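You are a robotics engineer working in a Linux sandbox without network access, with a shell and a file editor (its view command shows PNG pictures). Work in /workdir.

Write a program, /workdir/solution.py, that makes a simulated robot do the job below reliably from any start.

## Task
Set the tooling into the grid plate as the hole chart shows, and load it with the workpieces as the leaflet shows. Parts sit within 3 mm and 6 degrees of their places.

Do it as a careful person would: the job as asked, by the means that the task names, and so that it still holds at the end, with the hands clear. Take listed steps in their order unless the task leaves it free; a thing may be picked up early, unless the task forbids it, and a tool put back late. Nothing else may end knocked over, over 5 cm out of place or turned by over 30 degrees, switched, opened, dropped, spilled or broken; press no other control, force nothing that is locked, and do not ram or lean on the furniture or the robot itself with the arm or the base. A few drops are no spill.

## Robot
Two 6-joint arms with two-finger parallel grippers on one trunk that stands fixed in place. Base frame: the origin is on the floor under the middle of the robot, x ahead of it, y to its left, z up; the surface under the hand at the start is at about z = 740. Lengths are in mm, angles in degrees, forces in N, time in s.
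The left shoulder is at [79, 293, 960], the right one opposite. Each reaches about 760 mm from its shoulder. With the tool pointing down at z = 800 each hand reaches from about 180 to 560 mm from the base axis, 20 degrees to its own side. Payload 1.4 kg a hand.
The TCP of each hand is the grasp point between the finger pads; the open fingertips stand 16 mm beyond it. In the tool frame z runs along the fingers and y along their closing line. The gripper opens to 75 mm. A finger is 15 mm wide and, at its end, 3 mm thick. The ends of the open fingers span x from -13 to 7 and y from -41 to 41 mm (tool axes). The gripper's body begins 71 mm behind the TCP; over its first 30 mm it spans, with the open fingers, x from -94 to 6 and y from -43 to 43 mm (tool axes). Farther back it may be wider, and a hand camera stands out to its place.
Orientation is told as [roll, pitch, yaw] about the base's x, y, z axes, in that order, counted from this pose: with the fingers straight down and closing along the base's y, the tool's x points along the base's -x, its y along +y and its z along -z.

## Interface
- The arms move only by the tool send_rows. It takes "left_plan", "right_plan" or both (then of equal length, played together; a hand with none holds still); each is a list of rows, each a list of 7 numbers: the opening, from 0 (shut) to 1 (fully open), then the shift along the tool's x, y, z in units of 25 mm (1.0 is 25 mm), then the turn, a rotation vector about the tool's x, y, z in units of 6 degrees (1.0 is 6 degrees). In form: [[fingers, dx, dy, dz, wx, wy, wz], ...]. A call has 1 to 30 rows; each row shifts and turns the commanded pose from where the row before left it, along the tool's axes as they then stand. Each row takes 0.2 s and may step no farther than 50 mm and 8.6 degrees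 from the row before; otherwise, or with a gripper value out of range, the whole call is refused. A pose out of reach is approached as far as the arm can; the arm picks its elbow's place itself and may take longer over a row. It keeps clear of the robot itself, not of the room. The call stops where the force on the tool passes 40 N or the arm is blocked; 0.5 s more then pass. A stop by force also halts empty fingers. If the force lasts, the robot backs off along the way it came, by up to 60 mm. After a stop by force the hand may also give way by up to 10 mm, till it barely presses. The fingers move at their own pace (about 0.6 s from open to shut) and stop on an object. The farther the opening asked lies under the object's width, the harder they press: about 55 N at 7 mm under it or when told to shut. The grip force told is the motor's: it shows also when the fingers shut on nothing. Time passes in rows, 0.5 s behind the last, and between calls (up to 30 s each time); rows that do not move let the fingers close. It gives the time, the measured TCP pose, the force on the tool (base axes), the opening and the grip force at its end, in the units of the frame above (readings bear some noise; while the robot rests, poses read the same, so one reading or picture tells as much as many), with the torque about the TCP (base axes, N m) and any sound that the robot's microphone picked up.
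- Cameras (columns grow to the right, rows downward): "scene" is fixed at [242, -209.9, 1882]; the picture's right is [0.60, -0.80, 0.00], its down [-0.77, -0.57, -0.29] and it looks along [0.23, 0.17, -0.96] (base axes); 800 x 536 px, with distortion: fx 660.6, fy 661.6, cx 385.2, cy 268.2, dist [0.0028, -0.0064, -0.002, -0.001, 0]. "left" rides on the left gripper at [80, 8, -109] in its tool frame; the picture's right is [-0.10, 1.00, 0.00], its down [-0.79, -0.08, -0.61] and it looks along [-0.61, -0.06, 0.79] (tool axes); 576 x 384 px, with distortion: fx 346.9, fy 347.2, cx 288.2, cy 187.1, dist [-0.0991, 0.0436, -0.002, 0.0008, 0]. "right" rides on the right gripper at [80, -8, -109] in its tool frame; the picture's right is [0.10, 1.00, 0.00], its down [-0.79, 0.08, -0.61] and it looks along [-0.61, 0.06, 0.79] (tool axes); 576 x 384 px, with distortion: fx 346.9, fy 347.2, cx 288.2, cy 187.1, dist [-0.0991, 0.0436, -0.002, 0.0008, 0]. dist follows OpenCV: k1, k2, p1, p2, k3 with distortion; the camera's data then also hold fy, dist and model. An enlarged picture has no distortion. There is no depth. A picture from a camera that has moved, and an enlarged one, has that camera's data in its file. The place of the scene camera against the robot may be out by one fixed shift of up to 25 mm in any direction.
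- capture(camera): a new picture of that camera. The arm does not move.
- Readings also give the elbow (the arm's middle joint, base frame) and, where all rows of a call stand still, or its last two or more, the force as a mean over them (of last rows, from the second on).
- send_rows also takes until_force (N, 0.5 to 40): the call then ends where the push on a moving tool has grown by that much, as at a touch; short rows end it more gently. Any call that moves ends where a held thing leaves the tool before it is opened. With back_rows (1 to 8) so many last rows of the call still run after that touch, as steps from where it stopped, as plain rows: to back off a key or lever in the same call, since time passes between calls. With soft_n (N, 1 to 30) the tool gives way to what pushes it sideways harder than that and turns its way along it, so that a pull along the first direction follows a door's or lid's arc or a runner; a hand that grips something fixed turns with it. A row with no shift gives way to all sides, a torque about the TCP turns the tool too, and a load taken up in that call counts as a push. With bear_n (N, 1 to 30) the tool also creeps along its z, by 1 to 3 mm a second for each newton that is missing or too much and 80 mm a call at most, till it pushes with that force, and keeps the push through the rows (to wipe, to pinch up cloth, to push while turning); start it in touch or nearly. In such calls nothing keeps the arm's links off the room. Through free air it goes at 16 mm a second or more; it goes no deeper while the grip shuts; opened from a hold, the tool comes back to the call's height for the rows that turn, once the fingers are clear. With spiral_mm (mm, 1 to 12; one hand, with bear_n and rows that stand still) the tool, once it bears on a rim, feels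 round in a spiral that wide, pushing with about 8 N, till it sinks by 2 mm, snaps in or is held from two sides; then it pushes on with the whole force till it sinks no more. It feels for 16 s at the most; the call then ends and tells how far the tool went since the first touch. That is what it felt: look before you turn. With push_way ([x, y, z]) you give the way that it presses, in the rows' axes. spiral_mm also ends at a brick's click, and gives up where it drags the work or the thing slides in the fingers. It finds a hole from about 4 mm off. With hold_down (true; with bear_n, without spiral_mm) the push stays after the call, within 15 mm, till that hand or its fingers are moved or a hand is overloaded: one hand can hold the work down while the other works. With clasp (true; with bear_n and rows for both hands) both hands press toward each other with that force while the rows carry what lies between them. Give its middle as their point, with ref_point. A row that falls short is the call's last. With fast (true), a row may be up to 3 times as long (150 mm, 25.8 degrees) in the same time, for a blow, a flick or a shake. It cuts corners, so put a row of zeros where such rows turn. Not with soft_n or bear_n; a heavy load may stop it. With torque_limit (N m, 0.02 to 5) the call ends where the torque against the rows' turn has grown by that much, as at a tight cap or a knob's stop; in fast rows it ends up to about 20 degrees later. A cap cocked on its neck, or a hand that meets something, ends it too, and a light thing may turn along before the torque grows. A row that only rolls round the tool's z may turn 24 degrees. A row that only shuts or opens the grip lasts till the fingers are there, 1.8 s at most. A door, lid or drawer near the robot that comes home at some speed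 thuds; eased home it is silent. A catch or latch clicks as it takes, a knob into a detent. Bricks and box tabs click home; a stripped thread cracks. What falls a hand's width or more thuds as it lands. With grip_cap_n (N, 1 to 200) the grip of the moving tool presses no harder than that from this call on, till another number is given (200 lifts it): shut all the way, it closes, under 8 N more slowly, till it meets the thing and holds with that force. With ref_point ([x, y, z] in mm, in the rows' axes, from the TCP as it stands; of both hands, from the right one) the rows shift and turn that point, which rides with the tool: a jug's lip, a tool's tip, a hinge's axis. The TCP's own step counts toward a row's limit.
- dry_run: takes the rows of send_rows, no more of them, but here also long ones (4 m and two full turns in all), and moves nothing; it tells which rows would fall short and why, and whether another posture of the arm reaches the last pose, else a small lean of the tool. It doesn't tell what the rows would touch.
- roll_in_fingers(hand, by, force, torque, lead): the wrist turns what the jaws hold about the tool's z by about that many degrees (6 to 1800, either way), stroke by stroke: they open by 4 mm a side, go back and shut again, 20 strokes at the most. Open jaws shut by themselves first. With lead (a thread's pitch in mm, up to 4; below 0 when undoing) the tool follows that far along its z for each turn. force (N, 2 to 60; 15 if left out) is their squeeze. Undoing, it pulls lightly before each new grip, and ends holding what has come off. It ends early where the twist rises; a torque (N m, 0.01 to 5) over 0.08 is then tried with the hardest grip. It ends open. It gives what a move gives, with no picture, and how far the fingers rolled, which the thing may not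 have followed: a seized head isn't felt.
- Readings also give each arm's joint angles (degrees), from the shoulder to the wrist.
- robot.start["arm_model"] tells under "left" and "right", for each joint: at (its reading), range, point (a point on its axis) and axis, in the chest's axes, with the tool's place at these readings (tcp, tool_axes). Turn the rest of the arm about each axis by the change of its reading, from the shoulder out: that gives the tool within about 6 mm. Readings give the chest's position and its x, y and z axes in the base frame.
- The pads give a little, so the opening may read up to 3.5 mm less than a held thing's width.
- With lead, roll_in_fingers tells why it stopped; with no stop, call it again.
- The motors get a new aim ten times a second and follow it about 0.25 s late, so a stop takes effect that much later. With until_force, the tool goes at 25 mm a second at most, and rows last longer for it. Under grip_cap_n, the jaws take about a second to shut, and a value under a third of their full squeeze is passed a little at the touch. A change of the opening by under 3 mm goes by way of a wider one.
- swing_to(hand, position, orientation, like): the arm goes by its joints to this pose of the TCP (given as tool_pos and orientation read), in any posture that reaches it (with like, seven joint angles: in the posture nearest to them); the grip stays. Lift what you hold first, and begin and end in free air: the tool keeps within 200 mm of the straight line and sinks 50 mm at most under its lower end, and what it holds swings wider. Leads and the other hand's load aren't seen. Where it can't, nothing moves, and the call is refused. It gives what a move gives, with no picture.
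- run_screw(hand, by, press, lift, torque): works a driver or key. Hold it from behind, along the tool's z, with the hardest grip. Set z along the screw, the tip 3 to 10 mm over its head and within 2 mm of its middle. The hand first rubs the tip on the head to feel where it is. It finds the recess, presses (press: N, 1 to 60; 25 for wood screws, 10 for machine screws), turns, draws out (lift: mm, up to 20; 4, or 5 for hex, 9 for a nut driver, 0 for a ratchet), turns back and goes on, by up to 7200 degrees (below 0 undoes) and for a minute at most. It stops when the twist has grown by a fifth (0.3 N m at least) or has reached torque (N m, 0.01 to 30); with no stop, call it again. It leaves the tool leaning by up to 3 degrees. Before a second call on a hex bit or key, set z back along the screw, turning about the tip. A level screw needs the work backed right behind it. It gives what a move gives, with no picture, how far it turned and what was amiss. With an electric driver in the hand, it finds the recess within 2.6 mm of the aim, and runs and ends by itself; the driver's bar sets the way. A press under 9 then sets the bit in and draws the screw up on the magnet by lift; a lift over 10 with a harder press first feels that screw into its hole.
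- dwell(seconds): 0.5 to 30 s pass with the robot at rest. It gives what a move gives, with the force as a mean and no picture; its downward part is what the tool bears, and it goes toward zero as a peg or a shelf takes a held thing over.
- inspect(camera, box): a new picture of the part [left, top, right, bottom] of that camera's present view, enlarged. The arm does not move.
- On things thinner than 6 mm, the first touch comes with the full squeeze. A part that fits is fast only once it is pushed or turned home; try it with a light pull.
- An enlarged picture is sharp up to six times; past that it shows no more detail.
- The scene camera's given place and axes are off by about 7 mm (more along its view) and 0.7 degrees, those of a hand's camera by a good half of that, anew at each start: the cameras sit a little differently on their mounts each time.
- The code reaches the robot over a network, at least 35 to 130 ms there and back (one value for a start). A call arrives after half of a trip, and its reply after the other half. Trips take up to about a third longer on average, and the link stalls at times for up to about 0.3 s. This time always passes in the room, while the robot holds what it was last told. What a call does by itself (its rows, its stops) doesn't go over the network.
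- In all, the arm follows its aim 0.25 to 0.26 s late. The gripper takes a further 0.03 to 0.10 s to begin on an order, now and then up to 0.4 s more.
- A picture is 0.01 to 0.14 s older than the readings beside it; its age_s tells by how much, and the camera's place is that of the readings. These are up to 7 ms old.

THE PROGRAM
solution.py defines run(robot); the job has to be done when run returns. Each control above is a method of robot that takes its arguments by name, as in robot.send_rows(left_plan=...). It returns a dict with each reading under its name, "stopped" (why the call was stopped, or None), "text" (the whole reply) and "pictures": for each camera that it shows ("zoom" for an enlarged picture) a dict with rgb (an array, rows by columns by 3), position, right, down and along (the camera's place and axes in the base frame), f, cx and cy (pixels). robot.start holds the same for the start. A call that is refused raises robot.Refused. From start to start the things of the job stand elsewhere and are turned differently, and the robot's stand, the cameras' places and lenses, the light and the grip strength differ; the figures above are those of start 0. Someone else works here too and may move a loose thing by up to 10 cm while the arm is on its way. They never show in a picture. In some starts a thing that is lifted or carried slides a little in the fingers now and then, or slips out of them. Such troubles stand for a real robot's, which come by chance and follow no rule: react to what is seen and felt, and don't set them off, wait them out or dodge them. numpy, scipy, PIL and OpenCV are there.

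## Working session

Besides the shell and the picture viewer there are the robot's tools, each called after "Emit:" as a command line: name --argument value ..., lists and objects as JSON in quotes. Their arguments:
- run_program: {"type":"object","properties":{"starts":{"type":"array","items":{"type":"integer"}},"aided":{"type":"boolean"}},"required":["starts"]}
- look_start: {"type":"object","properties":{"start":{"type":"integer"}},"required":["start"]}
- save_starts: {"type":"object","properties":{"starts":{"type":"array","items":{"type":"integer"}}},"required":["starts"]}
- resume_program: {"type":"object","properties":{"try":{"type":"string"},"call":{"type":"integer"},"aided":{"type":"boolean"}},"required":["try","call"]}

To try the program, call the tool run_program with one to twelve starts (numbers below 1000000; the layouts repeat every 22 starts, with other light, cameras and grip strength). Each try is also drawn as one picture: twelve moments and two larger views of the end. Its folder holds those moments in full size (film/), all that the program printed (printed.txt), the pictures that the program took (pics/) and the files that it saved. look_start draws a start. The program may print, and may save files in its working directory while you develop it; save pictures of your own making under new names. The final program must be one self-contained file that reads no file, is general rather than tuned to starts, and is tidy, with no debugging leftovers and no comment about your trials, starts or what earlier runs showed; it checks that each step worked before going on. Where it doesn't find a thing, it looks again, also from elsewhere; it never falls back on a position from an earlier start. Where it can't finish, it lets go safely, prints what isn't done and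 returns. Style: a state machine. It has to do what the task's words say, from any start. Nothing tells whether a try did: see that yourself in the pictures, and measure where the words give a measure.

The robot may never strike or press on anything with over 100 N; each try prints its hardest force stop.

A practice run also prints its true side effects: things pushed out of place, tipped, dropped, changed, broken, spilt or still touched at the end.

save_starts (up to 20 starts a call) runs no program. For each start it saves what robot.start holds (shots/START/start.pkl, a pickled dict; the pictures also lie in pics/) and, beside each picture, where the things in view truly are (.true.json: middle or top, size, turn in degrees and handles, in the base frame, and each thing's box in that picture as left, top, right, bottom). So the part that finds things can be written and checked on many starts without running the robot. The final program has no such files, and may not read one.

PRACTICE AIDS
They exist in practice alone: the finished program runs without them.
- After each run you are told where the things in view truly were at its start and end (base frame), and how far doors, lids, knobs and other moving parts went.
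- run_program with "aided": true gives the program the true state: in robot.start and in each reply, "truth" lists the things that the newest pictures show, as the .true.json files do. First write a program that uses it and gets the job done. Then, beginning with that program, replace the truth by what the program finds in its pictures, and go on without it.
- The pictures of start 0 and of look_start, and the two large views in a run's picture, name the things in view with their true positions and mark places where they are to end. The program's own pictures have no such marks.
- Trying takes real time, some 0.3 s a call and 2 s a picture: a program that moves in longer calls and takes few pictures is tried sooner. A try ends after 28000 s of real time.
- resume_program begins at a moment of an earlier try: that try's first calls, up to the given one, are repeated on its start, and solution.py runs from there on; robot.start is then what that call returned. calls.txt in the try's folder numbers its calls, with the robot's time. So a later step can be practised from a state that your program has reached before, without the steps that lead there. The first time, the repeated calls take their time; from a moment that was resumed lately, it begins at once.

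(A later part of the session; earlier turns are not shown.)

```bash
cd /workdir && wc -l src/*.py
```

```text
   258 src/a_core.py
   160 src/b_shapes.py
   141 src/c_view.py
   112 src/d_fit.py
   159 src/e_arm.py
   116 src/f_space.py
   171 src/g_plan.py
   204 src/h_cell.py
   237 src/i_find.py
    96 src/j_job.py
   225 src/k_hand.py
   235 src/l_run.py
  2114 total
```

```bash
cd /workdir && cat src/a_core.py src/b_shapes.py
```

```text
"""Set the tooling into the grid plate and load it with the workpieces.

All geometry is kept in the plate's frame: the origin is on the table under the
middle of the plate, x runs along the rising row numbers, y toward column A and
z up.  Lengths are in mm and angles in degrees.  The plate's holes calibrate the
arms and cameras; parts are found by fitting their outlines to several pictures.
"""
import collections
import copy
import enum
import itertools

import cv2
import numpy as np
from scipy.spatial import ConvexHull, cKDTree
from scipy.spatial.transform import Rotation

cv2.setNumThreads(1)

# ---------------------------------------------------------------- rigid motions

EX, EY, EZ = np.eye(3)


def unit(v):
    v = np.asarray(v, float)
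    return v / np.maximum(np.linalg.norm(v, axis=-1, keepdims=True), 1e-12)


def norm(v):
    return np.linalg.norm(v, axis=-1)


def axis_turn(axis, degrees):
    angle = np.radians(degrees)
    i, j = (axis + 1) % 3, (axis + 2) % 3
    R = np.zeros(np.shape(angle) + (3, 3))
    R[..., axis, axis] = 1
    R[..., i, i] = R[..., j, j] = np.cos(angle)
    R[..., j, i] = np.sin(angle)
    R[..., i, j] = -R[..., j, i]
    return R


def rx(degrees):
    return axis_turn(0, degrees)


def ry(degrees):
    return axis_turn(1, degrees)


def rz(degrees):
    return axis_turn(2, degrees)


def turn(vector):
    """Rotation matrix of a rotation vector."""
    return Rotation.from_rotvec(np.array(vector, float), degrees=True).as_matrix()


def turn_vector(R):
    return Rotation.from_matrix(R).as_rotvec(degrees=True)


def angle_between(a, b):
    return np.degrees(np.arccos(np.clip(np.sum(unit(a) * unit(b), -1), -1, 1)))


def turn_onto(a, b):
    """The shortest rotation that takes direction a to direction b."""
    return turn(unit(np.cross(a, b) + 1e-9 * EX) * angle_between(a, b))


def heading(v):
    return np.degrees(np.arctan2(v[..., 1], v[..., 0]))


def pose(R=np.eye(3), p=(0, 0, 0)):
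    p = np.asarray(p, float)
    T = np.zeros(np.broadcast_shapes(R.shape[:-2], p.shape[:-1]) + (4, 4))
    T[..., :3, :3], T[..., :3, 3], T[..., 3, 3] = R, p, 1
    return T


def inverse(T):
    R = np.swapaxes(T[..., :3, :3], -1, -2)
    return pose(R, -(R @ T[..., :3, 3:])[..., 0])


def apply(T, points):
    points = np.asarray(points, float)
    if points.ndim == 1:
        return T[..., :3, :3] @ points + T[..., :3, 3]
    return points @ np.swapaxes(T[..., :3, :3], -1, -2) + T[..., None, :3, 3]


def shifted(T, step):
    return pose(T[..., :3, :3], T[..., :3, 3] + step)


def nudged(T, twist):
    """T shifted by twist[:3] and turned about its own origin by twist[3:]."""
    return pose(turn(twist[3:]) @ T[:3, :3], T[:3, 3] + twist[:3])


def difference(A, B):
    """The twist that takes pose B to pose A."""
    R = A[..., :3, :3] @ np.swapaxes(B[..., :3, :3], -1, -2)
    return np.concatenate([A[..., :3, 3] - B[..., :3, 3], turn_vector(R)], -1)


def grid(*values):
    """All combinations of the given values, one flat array for each argument."""
    return [a.ravel().astype(float) for a in np.meshgrid(*values, indexing="ij")]


# ------------------------------------------------------------------- kinematics
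# An arm's frame lies on its first axis at shoulder height.  Its six angles are
# zero with the upper arm upright, the forearm ahead and the fingers down.

DOWN = np.diag([-1.0, 1.0, -1.0])
SHOULDER, UPPER_ARM = np.array([20.0, 0, 0]), np.array([0, 0, 264.0])
FOREARM, WRIST = np.array([245.0, 0, 60.05]), np.array([0, 0, -74.05])
HAND = np.array([-44.0, 0, -166.27])
LOWEST = np.array([-140, -80, -68, -174, -84, -114.0])
HIGHEST = np.array([140, 112, 80, -5, 84, 114.0])
STIFFNESS = np.radians([80, 75, 80, 12, 10, 10])


def chain(q):
    """Tool pose, and a point on each joint's axis with that axis, for angles q."""
    R1 = rz(q[..., 0])
    R2 = R1 @ ry(q[..., 1])
    R3 = R2 @ ry(q[..., 2])
    R4 = R3 @ ry(q[..., 3])
    R5 = R4 @ rx(q[..., 4])
    R6 = R5 @ rz(q[..., 5])
    shoulder = R1 @ SHOULDER
    elbow = shoulder + R2 @ UPPER_ARM
    wrist = elbow + R3 @ FOREARM
    hand = wrist + R4 @ WRIST
    points = np.stack([0 * hand, shoulder, elbow, wrist, hand, hand], -2)
    axes = np.stack([R1[..., 2], R1[..., 1], R1[..., 1], R1[..., 1], R4[..., 0], R5[..., 2]], -2)
    return pose(R6 @ DOWN, hand + R6 @ HAND), points, axes


def forward(q):
    return chain(q)[0]


def jacobian(q, at=None):
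    """Twist of the tool (or of the point at, riding on it) per degree of each joint."""
    T, points, axes = chain(q)
    at = T[:3, 3] if at is None else at
    return np.vstack([np.radians(np.cross(axes, at - points)).T, axes.T])


def backward(T):
    """Joint angles for tool poses; a pose that is too far gives a straight elbow."""
    R = T[..., :3, :3] @ DOWN
    hand = T[..., :3, 3] - R @ HAND
    q1 = heading(hand)
    R = rz(-q1) @ R
    pitch = np.degrees(np.arctan2(R[..., 0, 2], R[..., 2, 2]))
    q5 = np.degrees(np.arcsin(np.clip(-R[..., 1, 2], -1, 1)))
    q6 = np.degrees(np.arctan2(R[..., 1, 0], R[..., 1, 1]))
    wrist = (rz(-q1) @ hand[..., None])[..., 0] - ry(pitch) @ WRIST - SHOULDER
    a, b = norm(UPPER_ARM), norm(FOREARM)
    bend = np.arccos(np.clip((norm(wrist) ** 2 - a * a - b * b) / (2 * a * b), -1, 1))
    q2 = np.degrees(np.arctan2(wrist[..., 0], wrist[..., 2])
                    - np.arctan2(b * np.sin(bend), a + b * np.cos(bend)))
    q3 = np.degrees(bend - np.arctan2(FOREARM[0], FOREARM[2]))
    return np.stack([q1, q2, q3, pitch - q2 - q3, q5, q6], -1)


def joint_room(q):
    """Degrees left to the nearest joint limit."""
    return np.minimum(q - LOWEST, HIGHEST - q).min(-1)


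def weight_torque(q):
    """Rough torque (N m) of the arm's own weight about each joint."""
    T, p, axes = chain(q)
    masses = [(1.5, (p[..., 1, :] + p[..., 2, :]) / 2), (1.0, (p[..., 2, :] + p[..., 3, :]) / 2),
              (0.5, (p[..., 3, :] + p[..., 4, :]) / 2), (0.4, apply(T, [-44, 0, -131])),
              (0.7, apply(T, [-44, 0, -90]))]
    torque = np.zeros(q.shape)
    for last, (mass, at) in enumerate(masses, 2):
        lever = at[..., None, :] - p
        moment = lever[..., 0] * axes[..., 1] - lever[..., 1] * axes[..., 0]
        torque[..., :last] += 9.81e-3 * mass * moment[..., :last]
    return torque


def strain(q, force, point=(0, 0, 0)):
    """How far beyond q the soft joints are commanded to push with a force (N) at a point of the tool."""
    T, points, axes = chain(q)
    levers = np.cross(axes, apply(T, point)[..., None, :] - points) / 1000
    return (levers @ force[..., None])[..., 0] / STIFFNESS


class Calibration:
    """Where a hand and its camera truly are, given the angles that the motors read."""

    PLAY = np.array([0.15, 0.03, 0.0, 0.0, 0.09, 0.05])
    SAG = np.array([0, 0.04, 0.03, 0.3, 0.6, 0])
    WOBBLE = np.array([0.04, 0.025, 0.025, 0.03, 0.04, 0.03])
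    # Expected size of each error: base pose, joint zeros, sag, camera mount.
    SPREAD = np.array([30, 30, 15, 1, 1.5, 3, 1, 2, 2, 3, 3, 3,
                       1e-3, 0.03, 0.03, 0.1, 0.2, 1e-3, 3, 3, 4, 0.3, 0.3, 0.3])

    def __init__(self, base, mount):
        self.given_base, self.given_mount = base, mount
        self.samples = []
        self.use(np.zeros(len(self.SPREAD)))

    def use(self, errors):
        self.errors = errors
        self.base = nudged(self.given_base, errors[:6])
        self.zeros, self.sag = errors[6:12], self.SAG + errors[12:18]
        self.mount = nudged(self.given_mount, errors[18:])

    def bent(self, q):
        return self.zeros + self.sag * weight_torque(q)

    def tool(self, q):
        return self.base @ forward(q + self.bent(q))

    def angles(self, T):
        q = backward(inverse(self.base) @ T)
        return q - self.bent(q - self.zeros)

    def camera_spread(self, q, wobble):
        """Covariance of the camera's pose where each joint may be off by wobble."""
        J = jacobian(q, (forward(q) @ self.mount)[:3, 3]) * wobble
        J = np.kron(np.eye(2), self.base[:3, :3]) @ J
        return J @ J.T + np.diag([0.1] * 3 + [0.015] * 3) ** 2

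    def learn(self, q, camera, covariance):
        """Add a camera pose measured on the plate and fit the errors anew."""
        spread = covariance + self.camera_spread(q, self.WOBBLE)
        self.samples.append((q, camera, np.linalg.inv(np.linalg.cholesky(spread))))
        angles, cameras, whiten = map(np.array, zip(*self.samples))

        def misfit(errors):
            self.use(errors)
            return (whiten @ difference(self.tool(angles) @ self.mount, cameras)[..., None])[..., 0]

        errors = self.errors
        for round_ in range(3):
            r = misfit(errors)
            trust = 1 / np.sqrt(1 + min(round_, 1) * (norm(r)[:, None] / 6) ** 2)
            J = np.stack([((misfit(errors + 1e-3 * step) - r) * trust).ravel() * 1e3
                          for step in np.diag(self.SPREAD)], 1)
            pull = J.T @ (r * trust).ravel() + errors / self.SPREAD
            errors = errors - self.SPREAD * np.linalg.solve(J.T @ J + np.eye(len(errors)), pull)
        return norm(misfit(errors))
from a_core import *  # dev
# ----------------------------------------------------------------------- shapes


def circle(radius, z, at=(0, 0), count=24):
    return rz(np.arange(count) * 360 / count) @ [radius, 0, z] + [*at, 0]


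def turned(*profile, at=(0, 0)):
    """Corners of a round piece whose profile is given as (radius, z) pairs."""
    count = 28 if max(radius for radius, _ in profile) > 5 else 16
    return np.vstack([circle(radius / np.cos(np.pi / count), z, at, count) for radius, z in profile])


def slab(length, width, bottom, top, rounding=0.0, at=(0, 0)):
    """Corners of a block whose upright edges may be rounded."""
    signs = np.array(list(itertools.product((-1, 1), repeat=2)))
    middles = signs * (np.array([length, width]) / 2 - rounding) + at
    return np.vstack([circle(rounding, z, middle, 12) for middle in middles for z in (bottom, top)])


class Shape:
    """A rigid thing made of convex pieces, with points along its edges and on its skin.

    Pieces are (colour, corners) pairs; rims are the (radius, z, place) of holes.  The
    origin moves to the middle of the bounding box.
    """

    def __init__(self, pieces, rims=(), spacing=2.0):
        corners = np.vstack([points for _, points in pieces])
        self.half = np.ptp(corners, axis=0) / 2
        self.middle = corners.min(0) + self.half
        self.corners, self.radius = corners - self.middle, norm(corners - self.middle).max()
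        self.colour = pieces[0][0]
        self.pieces = [np.unique((points - self.middle).round(9), axis=0) for _, points in pieces]
        hulls = [ConvexHull(points) for points in self.pieces]
        solids = [hull.equations[np.unique(hull.equations.round(3), axis=0, return_index=True)[1]]
                  for hull in hulls]
        self.planes = np.vstack(solids).astype(np.float32)
        self.firsts = np.cumsum([0] + [len(solid) for solid in solids[:-1]])
        edges, skin = [], []
        for index, hull in enumerate(hulls):
            coloured = pieces[index][0] == self.colour
            for rows, kept in ((self.edges_of(hull, spacing), edges), (self.skin_of(hull, spacing), skin)):
                outside = (np.delete(self.distances(rows[:, :3]), index, 1) > 0.01).all(1)
                kept.append(np.column_stack([rows[outside], np.full(outside.sum(), coloured)]))
        for radius, z, at in rims:
            spokes = circle(1, 0, count=max(16, int(6 * radius / spacing)))
            face = np.sign(z - self.middle[2]) * EZ + 0 * spokes
            edges.append(np.column_stack([spokes * radius + [*at, z] - self.middle, np.cross(face, spokes),
                                          face, face, np.zeros(len(spokes))]))
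        self.edges, self.skin = np.vstack(edges), np.vstack(skin)
        bend = angle_between(self.edges[:, 6:9], self.edges[:, 9:12])
        self.sharp = (bend > 35) | (bend < 0.1)

    @staticmethod
    def edges_of(hull, spacing):
        """Rows of point, direction and the normals of the two faces that meet there."""
        rows = []
        for face, neighbours in enumerate(hull.neighbors):
            for corner, other in enumerate(neighbours):
                normals = hull.equations[[face, other], :3]
                if other > face and normals[0] @ normals[1] < 0.9999:
                    a, b = hull.points[np.delete(hull.simplices[face], corner)]
                    count = max(1, round(norm(b - a) / spacing))
                    rows += [[*a + (b - a) * (k + 0.5) / count, *unit(b - a), *normals.ravel()]
                             for k in range(count)]
        return np.array(rows)

    @staticmethod
    def skin_of(hull, spacing):
        """Rows of point and normal, strewn evenly over the faces."""
        triangles = hull.points[hull.simplices]
        area = np.cumsum(norm(np.cross(triangles[:, 1] - triangles[:, 0], triangles[:, 2] - triangles[:, 0])))
        faces = np.searchsorted(area, np.arange(0.1, area[-1], 6 * spacing ** 2))
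        shares = np.random.default_rng(0).dirichlet(np.ones(3), len(faces))
        return np.column_stack([(shares[:, None] @ triangles[faces])[:, 0], hull.equations[faces, :3]])

    def heights(self, points):
        return points.astype(np.float32) @ self.planes[:, :3].T + self.planes[:, 3]

    def distances(self, points):
        """Distance of each point from each piece; negative inside."""
        return np.maximum.reduceat(self.heights(points), self.firsts, -1)

    def crossings(self, points, eye):
        """For rays from the eye through points: whether the shape is before, and whether behind, them."""
        at_point = self.heights(points) + 0.08
        slope = self.heights(eye) + 0.08 - at_point
        share = -at_point / np.where(abs(slope) < 1e-6, 1e-6, slope)
        enter = np.maximum.reduceat(np.where(slope < 0, share, -9), self.firsts, -1)
        leave = np.minimum.reduceat(np.where(slope < 0, 1, share), self.firsts, -1)
        return ((enter < leave) & (leave > 0)).any(-1), (enter < leave).any(-1)

    def outline(self, eye, most=150, wanted=True):
        """Edge points seen from eye, their outward directions across the line of sight,
        and which of them part the shape's own colour from the background."""
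        sight = eye - self.edges[:, :3]
        first, second = (np.einsum("ij,ij->i", self.edges[:, k:k + 3], sight) > 0 for k in (6, 9))
        chosen = np.flatnonzero(wanted & ((first != second) | (self.sharp & first)))
        chosen = chosen[np.linspace(0, len(chosen) - 1, min(most, len(chosen))).astype(int)]
        edges = self.edges[chosen]
        outward = unit(np.cross(edges[:, 3:6], sight[chosen]))
        outward *= np.where(np.sum(outward * (edges[:, 6:9] + edges[:, 9:12]), 1) < 0, -1, 1)[:, None]
        hidden, backed = self.crossings(edges[:, :3], eye)
        return edges[~hidden, :3], outward[~hidden], (~backed & (edges[:, 12] > 0))[~hidden]


PIN, PITCH, PLATE_TOP = 10.0, 25.0, 22.0
HOLES = np.array([[(row - 3) * PITCH, (4 - column) * PITCH, PLATE_TOP]
                  for row in range(7) for column in range(9)])


def pin(x=0.0, y=0.0):
    return "steel", turned((2.8, 0), (4, 1.5), (4, PIN), at=(x, y))


def vee_half(side):
    return "black", np.array([[side * x, y, z] for y in (-10, 10)
                              for x, z in ((0, PIN), (33, PIN), (33, 36), (14, 36), (0, 22))], float)


VEE = Shape([vee_half(-1), vee_half(1), pin(-25), pin(25)], spacing=3)
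STUD = Shape([("steel", turned((6.5, PIN), (6.5, 25.5), (6, 26))), pin(),
              ("steel", turned((2, 26), (2, 30), (0.8, 33)))], spacing=1.5)
MANDREL = Shape([("steel", turned((15, PIN), (15, 21.4), (14.4, 22))), pin(),
                 ("steel", turned((10, 22), (10, 32.1), (8.2, 34)))])
NEST = Shape([("black", slab(38, 110, PIN, 24, 3)), pin(y=-37.5), pin(y=37.5)],
             [(12.5, 24, (0, y)) for y in (-35, 0, 35)], spacing=4)
SHAFT = Shape([("steel", turned((12, -25), (12, 25))), ("steel", turned((8, -60), (8, 60)))], spacing=3)
NAMEPLATE = Shape([("red", slab(40, 90, 0, 3, 3))],
                  [(2.8, z, (x, y)) for x in (-12.5, 12.5) for y in (-37.5, 37.5) for z in (0, 3)], spacing=3)
RINGS = {colour: Shape([(colour, turned((18, 0), (18, 14)))], [(10.4, z, (0, 0)) for z in (0, 14)])
         for colour in ("brass", "black")}
KNOBS = {colour: Shape([(colour, turned((11.8, 0), (11.8, 7.5))),
                        (colour, turned((12, 8.8), (12, 17.9), (10.2, 20)))])
         for colour in ("green", "blue", "orange")}
PLATE = Shape([("plate", slab(195, 245, 4, PLATE_TOP, 5))], [(4.3, PLATE_TOP, at) for at in HOLES[:, :2]], spacing=20)
TOOL_TRAY = Shape([("white", slab(200, 230, 0, 17, 6))], spacing=10)
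WORK_TRAY = Shape([("white", slab(200, 230, 0, 12, 6))]
                  + [("black", slab(34, 5, 12, 20, at=(0, y))) for y in (-68, -18)], spacing=10)
CARD = Shape([("white", slab(4, 428, 0, 305) @ ry(25).T)], spacing=12)
PLATFORM = Shape([("black", slab(280, 860, 85, 160))], spacing=60)


def finger_section(z, back, inner, outer):
    return [[x, y, z] for x in (back, 6.8) for y in (inner, outer)]


def finger(side):
    sections = np.array([finger_section(16, -5, 0, 2.8), finger_section(-11, -29.5, 0.3, 7.5),
                         finger_section(-30, -48, 1, 15), finger_section(-54, -94, 1.5, 25)], float)
    return Shape([("black", sections[k:k + 2].reshape(-1, 3) * [1, side, 1]) for k in range(3)], spacing=3)


FINGERS = {side: finger(side) for side in (-1, 1)}


def fingers_at(tool, opening):
    return [(shape, tool @ pose(p=shape.middle + side * opening / 2 * EY)) for side, shape in FINGERS.items()]
```

```bash
cd /workdir && cat src/c_view.py src/d_fit.py src/e_arm.py
```

```text
from b_shapes import *  # dev
# --------------------------------------------------------------------- pictures


def reported_pose(picture):
    axes = np.array([picture["right"], picture["down"], picture["along"]]).T
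    return pose(Rotation.from_matrix(axes).as_matrix(), picture["position"])


class View:
    """A picture without distortion, and the pose of the camera that took it."""

    def __init__(self, picture, camera, T):
        self.rgb = np.ascontiguousarray(picture["rgb"], np.uint8)
        self.f, self.middle = picture["f"], np.array([picture["cx"], picture["cy"]])
        self.size = np.array(self.rgb.shape[1::-1])
        self.camera, self.T = camera, T
        self.doubt, self.own_hand, self.levels = 1.0, [], [self.rgb]

    @property
    def eye(self):
        return self.T[:3, 3]

    def depth(self, points):
        return (points - self.eye) @ self.T[:3, 2]

    def project(self, points):
        local = (points - self.eye) @ self.T[:3, :3]
        return self.middle + self.f * local[..., :2] / np.maximum(local[..., 2:], 1.0)

    def contains(self, pixels, border=2):
        return ((pixels >= border) & (pixels <= self.size - 1 - border)).all(-1)

    def rays(self, pixels):
        flat = (pixels - self.middle) / self.f
        return flat @ self.T[:3, :2].T + self.T[:3, 2]

    def at_height(self, pixels, z):
        rays = self.rays(pixels)
        return self.eye + rays * (z - self.eye[2]) / np.minimum(rays[..., 2:], -1e-3)

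    def sample(self, pixels, blur=1.0):
        """Colours at a two-dimensional array of pixels, smoothed over about blur pixels."""
        level = int(np.clip(np.log2(blur) + 0.3, 0, 4))
        while len(self.levels) <= level:
            self.levels.append(cv2.pyrDown(self.levels[-1]))
        return cv2.remap(self.levels[level], (pixels / 2 ** level).astype(np.float32), None,
                         cv2.INTER_LINEAR, borderMode=cv2.BORDER_REPLICATE).astype(np.float32)


def dark_spots(view):
    """Middles (pixels) of the dark round spots that have the size of the plate's holes."""
    grey = cv2.GaussianBlur(view.rgb.astype(np.float32).mean(2), (0, 0), 0.7)
    light = grey / (1 + cv2.morphologyEx(grey, cv2.MORPH_CLOSE, np.ones((41, 41), np.uint8)))
    count, labels, boxes, _ = cv2.connectedComponentsWithStats((light < 0.66).astype(np.uint8))
    spots = []
    for label, (x, y, w, h, area) in enumerate(boxes):
        if area < 6 or max(w, h) > 45 or not view.contains(np.array([[x, y], [x + w, y + h]])).all():
            continue
        window = np.s_[y - 2:y + h + 2, x - 2:x + w + 2]
        near = cv2.dilate((labels[window] == label).astype(np.uint8), np.ones((3, 3), np.uint8))
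        m = cv2.moments(np.clip((0.82 - light[window]) / 0.25, 0, 1) * near)
        spread = np.array([[m["mu20"], m["mu11"]], [m["mu11"], m["mu02"]]]) / m["m00"]
        middle = np.array([m["m10"], m["m01"]]) / m["m00"] + [x - 2, y - 2]
        flat = view.at_height(middle + [[0, 0], [1, 0], [0, 1]], PLATE_TOP)[:, :2]
        scale = (flat[1:] - flat[0]).T
        across = 4 * np.sqrt(np.abs(np.linalg.eigvalsh(scale @ spread @ scale.T)))
        filled = m["m00"] / (4 * np.pi * np.sqrt(abs(np.linalg.det(spread))) + 1e-9)
        if filled > 0.88 and across[0] > 5.5 and across[1] < 13:
            spots.append(middle)
    return np.array(spots).reshape(-1, 2)


def largest_lattice(points):
    """The largest square lattice of the plate's pitch among points: {cell: index}."""
    tree, best = cKDTree(points), {}
    around = np.array(list(itertools.product((-1, 0, 1), repeat=2)))
    for seed, point in enumerate(points):
        step = points[tree.query(point, 2)[1][-1] % len(points)] - point
        if seed in best.values() or not 0.75 < norm(step) / PITCH < 1.2:
            continue
        axes = rz((heading(step) + 45) % 90 - 45)[:2, :2] * PITCH
        gaps, nearest = tree.query(point + around @ axes.T)
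        cells = {tuple(c): i for c, gap, i in zip(around, gaps, nearest) if gap < 8}
        for _ in range(9):
            if len(cells) < 7:
                break
            H = cv2.findHomography(np.array(list(cells), float), points[list(cells.values())])[0]
            if H is None:
                break
            wider = np.unique((np.array(list(cells))[:, None] + around).reshape(-1, 2), axis=0)
            gaps, nearest = tree.query(cv2.perspectiveTransform(wider[None].astype(float), H)[0])
            cells = {tuple(c): i for c, gap, i in zip(wider, gaps, nearest) if gap < 1.6}
        best = max(best, cells, key=len)
    return best


def pixel_motion(view, points, about):
    """How points move in the picture per unit of their twist about a given point."""
    local = (points - view.eye) @ view.T[:3, :3]
    shift = view.T[:3, :2].T - local[:, :2, None] / local[:, 2, None, None] * view.T[:3, 2]
    shift = shift * view.f / local[:, 2, None, None]
    return np.concatenate([shift, np.radians(np.cross((points - about)[:, None], shift))], -1)


def locate_by_lattice(view, trusted):
    """Camera pose and its covariance from the plate's holes, or None.

    Which hole is which follows from the lattice's extent or, if the view's pose is
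    trusted, from that pose.
    """
    spots = dark_spots(view)
    flat = view.at_height(spots, PLATE_TOP)[:, :2]
    cells = largest_lattice(flat) if len(spots) >= 20 else {}
    if len(cells) < 20:
        return None
    index, used = np.array(list(cells)), list(cells.values())
    if (np.ptp(index, axis=0) == [6, 8]).all():
        index = index - index.min(0) - [3, 4]
    else:
        offset = (flat[used] / PITCH - index).mean(0)
        index = index + np.round(offset)
        if not trusted or abs(offset - np.round(offset)).max() > 0.3 or (abs(index) > [3, 4]).any():
            return None
    holes = np.column_stack([index * PITCH, np.full(len(index), PLATE_TOP)])
    M = cv2.estimateAffinePartial2D(flat[used], index * PITCH, method=cv2.LMEDS)[0]
    view.T = pose(rz(heading(M[:, 0])), [*M[:, 2], 0]) @ view.T
    upward = view.T[2, :3]
    for round_ in range(10):
        miss = spots[used] - view.project(holes)
        trust = 1 / (1 + (round_ > 4) * (norm(miss) / 0.3) ** 2)
        J = -(pixel_motion(view, holes, view.eye) * trust[:, None, None]).reshape(-1, 6)
        view.T = nudged(view.T, np.linalg.lstsq(J, (miss * trust[:, None]).ravel(), rcond=None)[0])
    if np.median(norm(miss)) > 0.5 or angle_between(upward, view.T[2, :3]) > 15:
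        return None
    return view.T, np.linalg.inv(J.T @ J) * 0.15 ** 2


def plate_colour(view):
    between = np.column_stack(grid(np.arange(-1.5, 2) * PITCH, np.arange(-2.5, 3) * PITCH, PLATE_TOP))
    return np.median(view.sample(view.project(between)[None], 2)[0], 0)
from c_view import *  # dev
# -------------------------------------------------------------- outline fitting

SURE = 0.58


def hidden_by(bodies, points, eye):
    """Which points are hidden from the eye by any of the (shape, pose) bodies."""
    hidden = np.zeros(len(points), bool)
    sight = unit(points - eye)
    for shape, T in bodies:
        offset = T[:3, 3] - eye
        near = ~hidden & (offset @ offset - (sight @ offset) ** 2 < shape.radius ** 2)
        if near.any():
            hidden[near] = shape.crossings((points[near] - T[:3, 3]) @ T[:3, :3], -offset @ T[:3, :3])[0]
    return hidden


class Edges:
    """The picture's edges on short lines across a shape's expected outline."""

    TAPS = np.arange(-11, 12)

    def __init__(self, view, shift, shape, T, reach, others):
        inside = view.contains(view.project(apply(T, shape.edges[:, :3])), 3)
        points, outward, bounding = shape.outline(apply(inverse(T), view.eye), wanted=inside)
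        points, outward = apply(T, points), outward @ T[:3, :3].T
        seen = ~hidden_by(others + view.own_hand, points, view.eye)
        self.view, self.count = view, seen.sum()
        if self.count < 8:
            return
        points, outward, bounding = points[seen], outward[seen], bounding[seen]
        self.grain = view.depth(T[:3, 3]) / view.f
        self.step = max(reach / 9, 0.7 * self.grain)
        pixels, motion = view.project(points) + shift / self.grain, pixel_motion(view, points, T[:3, 3])
        along = unit((motion[..., :3] @ np.cross(outward, points - view.eye)[..., None])[..., 0])
        self.across = np.column_stack([-along[:, 1], along[:, 0]])
        self.motion = (self.across[:, None] @ motion)[:, 0] * self.grain
        self.pixels = pixels  # dev
        stride = self.step / self.grain
        lines = pixels[:, None] + self.across[:, None] * self.TAPS[:, None] * stride
        colours = [view.sample(lines + along[:, None] * side * stride, stride) for side in (-1, 0, 1)]
        mean = sum(colours) / 3
        rise = norm(mean[:, 2:] - mean[:, :-2])
        before, peak, after = rise[:, :-2], rise[:, 1:-1], rise[:, 2:]
        strength = np.maximum(peak - 1.2 * norm(colours[2] - colours[0])[:, 2:-2], 0)
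        self.weight = ((peak >= before) & (peak > after)) * strength ** 2 / (strength ** 2 + 7.0 ** 2)
        self.weight *= 0.4 + 0.6 * peak / (peak.max(1, keepdims=True) + 1e-3)
        between = np.clip((after - before) / np.maximum(4 * peak - 2 * (before + after), 1e-3), -0.5, 0.5)
        self.offset = (self.TAPS[2:-2] + between) * self.step

    def pull(self, expected, width):
        """For each line: how far its likely edge is from expected (mm), and how sure that is."""
        miss = self.offset - expected[:, None]
        odds = self.weight * np.exp(-0.5 * (miss / (width * self.step)) ** 2)
        total = odds.sum(1)
        return (odds * miss).sum(1) / (total + 1e-9), total / (total + 0.15)


class Fit:
    """A shape's pose, refined until its outline lies on the edges of the views.

    The pose is drawn toward the guess as the covariance spread of its twist allows.
    """

    def __init__(self, shape, guess, spread, views, others=(), reaches=(5, 2.5, 1.2)):
        self.shape, self.T, self.spread, self.support = shape, guess, spread, 0.0
        self.shifts = {view: np.zeros(2) for view in views}
        for reach in reaches:
            edges = [Edges(view, self.shifts[view], shape, self.T, reach, list(others)) for view in views]
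            self.edges = [e for e in edges if e.count >= 8]
            if not self.edges:
                self.support = 0.0
                return
            self.refine(guess, np.linalg.inv(spread))

    def refine(self, guess, stiffness):
        size = 6 + 2 * len(self.edges)
        prior = np.diag(np.repeat([0.0] * 3 + [e.view.doubt ** -2 for e in self.edges], 2))
        prior[:6, :6] = stiffness
        wanted = np.concatenate([difference(guess, self.T)] + [-self.shifts[e.view] for e in self.edges])
        x = np.zeros(size)
        slopes = [np.zeros((e.count, size)) for e in self.edges]
        for k, (J, e) in enumerate(zip(slopes, self.edges)):
            J[:, :6], J[:, 6 + 2 * k:8 + 2 * k] = e.motion, e.across
        for width in (5, 4, 3, 2.2, 1.6, 1.2, 1.2):
            H, g, sure = prior.copy(), prior @ (wanted - x), []
            for J, e in zip(slopes, self.edges):
                miss, e.sure = e.pull(J @ x, width)
                weight = e.sure / (width * e.step * 1.2) ** 2
                H += (J.T * weight) @ J
                g += (J.T * weight) @ miss
                sure.append(e.sure)
            x += np.linalg.solve(H, g)
        self.T, self.spread = nudged(self.T, x[:6]), np.linalg.inv(H)[:6, :6]
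        self.support = np.concatenate(sure).mean()
        for e, shift in zip(self.edges, x[6:].reshape(-1, 2)):
            self.shifts[e.view] += shift


def spread_of(*sizes):
    return np.diag(np.square(np.array(sizes, float)))


def knurl_lead(view, T):
    """How much more ribbed a knob's side looks at its upper end than at its lower end."""
    eye = apply(inverse(T), view.eye)
    around, z = np.meshgrid(heading(eye) + np.arange(-45, 45.1, 1.5), np.outer([1, -1], np.arange(3, 6.6, 0.5)))
    side = np.stack([12 * np.cos(np.radians(around)), 12 * np.sin(np.radians(around)), z], -1)
    light = np.log(view.sample(view.project(apply(T, side))).max(-1) + 10).reshape(2, -1, len(around[0])).mean(1)
    upper, lower = np.median(abs(light[:, 3:-3] - (light[:, 6:] + light[:, :-6]) / 2), 1)
    return (upper - lower) * (1 - unit(eye)[2] ** 2)
from c_view import *  # dev
# ------------------------------------------------------------------------- arms

FULL_OPENING, TABLE_HEIGHT = 75.0, 740.0


class Stopped(Exception):
    """A move ended before its last row."""


class Arm:
    """One arm: its readings, its commanded pose and its moves through joint space."""

    FRICTION = np.array([0.3, 1.1, -0.8, 0.7, 0.65, 0.6])

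    def __init__(self, rig, side):
        self.rig, self.side = rig, side
        self.sign = 1 if side == "left" else -1
        start = rig.robot.start
        self.origin = np.array(start["chest position"]) + [*start["arm_model"][side]["point"][0][:2], 0]
        self.q, self.slack, self.grip, self.load = None, np.zeros(6), FULL_OPENING, 0.0
        self.read(start)
        self.aim = self.reading
        mount = inverse(shifted(self.reading, self.origin)) @ reported_pose(start["pictures"][side])
        self.model = Calibration(pose(p=self.origin - TABLE_HEIGHT * EZ), mount)
        self.parked = np.array([80.0 * self.sign, 0, 20, -20, 0, 0])

    def read(self, reply):
        """Take over the readings; joint angles and tool pose refine each other."""
        def value(name):
            return np.array(reply[f"{self.side}_{name}"], float)

        R = Rotation.from_euler("xyz", value("orientation"), degrees=True).as_matrix()
        q = np.delete(value("joint angles"), 2) - [0, 0, 90, 90, 90, 0]
        self.update(pose(R @ DOWN, value("tool_pos")), q * [-self.sign, 1, 1, 1, self.sign, self.sign], 1.0)
        self.opening, self.force = float(value("opening")), value("ft_force")

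    def update(self, tool, q, trust):
        self.reading = shifted(tool, -self.origin)
        weight = np.repeat([0.4, 1, trust], [3, 3, 6])
        miss = np.concatenate([difference(self.reading, forward(q)), np.zeros(6)])
        q = q + np.linalg.lstsq(np.vstack([jacobian(q), np.eye(6)]) * weight[:, None], miss * weight,
                                rcond=None)[0]
        if self.q is not None:
            self.slack = np.clip(self.slack + self.q - q, -Calibration.PLAY, Calibration.PLAY)
        self.q = q

    @property
    def tool(self):
        return self.model.tool(self.q + self.slack)

    @property
    def commanded(self):
        q = backward(self.aim)
        return q - strain(q, self.load * EZ)

    def play(self, postures, **options):
        """Command one posture after the other, a row each, with an allowance for the load (N)."""
        rows, postures = [], np.array(postures)
        for T in forward(postures + strain(postures, self.load * EZ)):
            step = inverse(self.aim) @ T
            shift, twist = step[:3, 3].round(1), turn_vector(step[:3, :3]).round(2)
            self.aim = self.aim @ pose(turn(twist), shift)
            rows.append([float(x) for x in (self.grip / FULL_OPENING, *shift / 25, *twist / 6)])
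        for first in range(0, len(rows), 30):
            reply = self.rig.call("send_rows", **{f"{self.side}_plan": rows[first:first + 30]}, **options)
            if reply["stopped"] or "out of reach" in reply["text"]:
                self.aim = self.reading
                raise Stopped(reply["stopped"] or "out of reach")

    def steps(self, waypoints, speed=40.0):
        """Postures for rows that pass through the waypoints at speed mm a row."""
        postures = [self.commanded]
        for q in waypoints:
            line = np.linspace(postures[-1], q, 13)
            T = forward(line)
            move = difference(T[1:], T[:-1]) * 12
            count = max(norm(move[:, :3]).max() / speed, norm(move[:, 3:]).max() / min(8, speed / 2), 1)
            postures += list(np.linspace(postures[-1], q, int(np.ceil(count)) + 1)[1:])
        return postures[1:]

    def move(self, *waypoints, speed=40.0):
        self.play(self.steps(waypoints, speed) + [waypoints[-1]])

    def anchor(self):
        """Set the commanded pose absolutely, which ends the drift of relative rows."""
        angles = Rotation.from_matrix(self.aim[:3, :3] @ DOWN).as_euler("xyz", degrees=True).round(1)
        position = (self.aim[:3, 3] + self.origin).round(1)
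        try:
            self.rig.call("swing_to", hand=self.side, position=position.tolist(), orientation=angles.tolist())
        except self.rig.robot.Refused:
            return
        self.aim = pose(Rotation.from_euler("xyz", angles, degrees=True).as_matrix() @ DOWN,
                        position - self.origin)

    def set_grip(self, opening, **options):
        self.grip = float(np.clip(opening, 0, FULL_OPENING))
        self.play([self.commanded], **options)


class Rig:
    """The robot's two arms and three cameras."""

    def __init__(self, robot):
        self.robot = robot
        self.arms = {side: Arm(self, side) for side in ("left", "right")}
        self.scene_camera = shifted(reported_pose(robot.start["pictures"]["scene"]), -TABLE_HEIGHT * EZ)

    def call(self, control, **arguments):
        reply = getattr(self.robot, control)(**arguments)
        for arm in self.arms.values():
            arm.read(reply)
        return reply

    def other(self, arm):
        return self.arms["right" if arm.side == "left" else "left"]

    def move_frame(self, T):
        self.scene_camera = T @ self.scene_camera
        for arm in self.arms.values():
            arm.model = Calibration(T @ arm.model.base, arm.model.mount)

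    def camera_pose(self, camera):
        arm = self.arms.get(camera)
        return arm.tool @ arm.model.mount if arm else self.scene_camera

    def look(self, camera, points=None, margin=0.0):
        """A picture of the whole view, or one enlarged to the points with a margin (mm)."""
        whole = View(self.robot.start["pictures"][camera], camera, self.camera_pose(camera))
        middle, half = whole.size / 2, whole.size / 2
        if points is not None:
            points = np.reshape(points, (-1, 3))
            pad = (margin * whole.f / np.maximum(whole.depth(points), 30))[:, None]
            low, high = (whole.project(points) - pad).min(0), (whole.project(points) + pad).max(0)
            half = half * np.clip(((high - low) / whole.size).max(), 1 / 6, 1)
            flat = ((low + high) / 2 - whole.middle) / whole.f
            bulge = self.robot.start["pictures"][camera]["dist"][0] * min(flat @ flat, 0.7)
            middle = np.clip(whole.middle + flat * whole.f * (1 + bulge), half, whole.size - half)
        return self.inspect(camera, np.ravel([middle - half, middle + half] / whole.size))

    def inspect(self, camera, shares):
        """An enlarged picture of a box that is given in shares of the whole view."""
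        size = self.robot.start["pictures"][camera]["rgb"].shape[1::-1]
        box = np.round(np.multiply(shares, 2 * size)).astype(int).tolist()
        picture = self.robot.inspect(camera=camera, box=box)["pictures"]["zoom"]
        arm = self.arms.get(camera)
        if arm:
            arm.update(reported_pose(picture) @ inverse(arm.model.given_mount), arm.q, 0.1)
        view = View(picture, camera, self.camera_pose(camera))
        view.own_hand = fingers_at(arm.tool, arm.opening + 0.6) if arm else []
        REC.note(view=view.T, tag=REC.tag, tool=arm and arm.tool, op=arm and arm.opening)  # dev
        return view


def looking_at(arm, target, azimuth, elevation, distance, lift=12.0, roll=0.0):
    """Tool poses whose camera sees target, lift degrees off its axis, away from the fingers."""
    R = rz(azimuth) @ ry(elevation)
    axes = R @ rx(roll) @ ry(-np.asarray(lift)) @ np.array([[0, 0, 1], [1, 0, 0], [0, 1, 0.0]])
    return pose(axes, target - R[..., 0] * np.asarray(distance)[..., None]) @ inverse(arm.model.mount)
```

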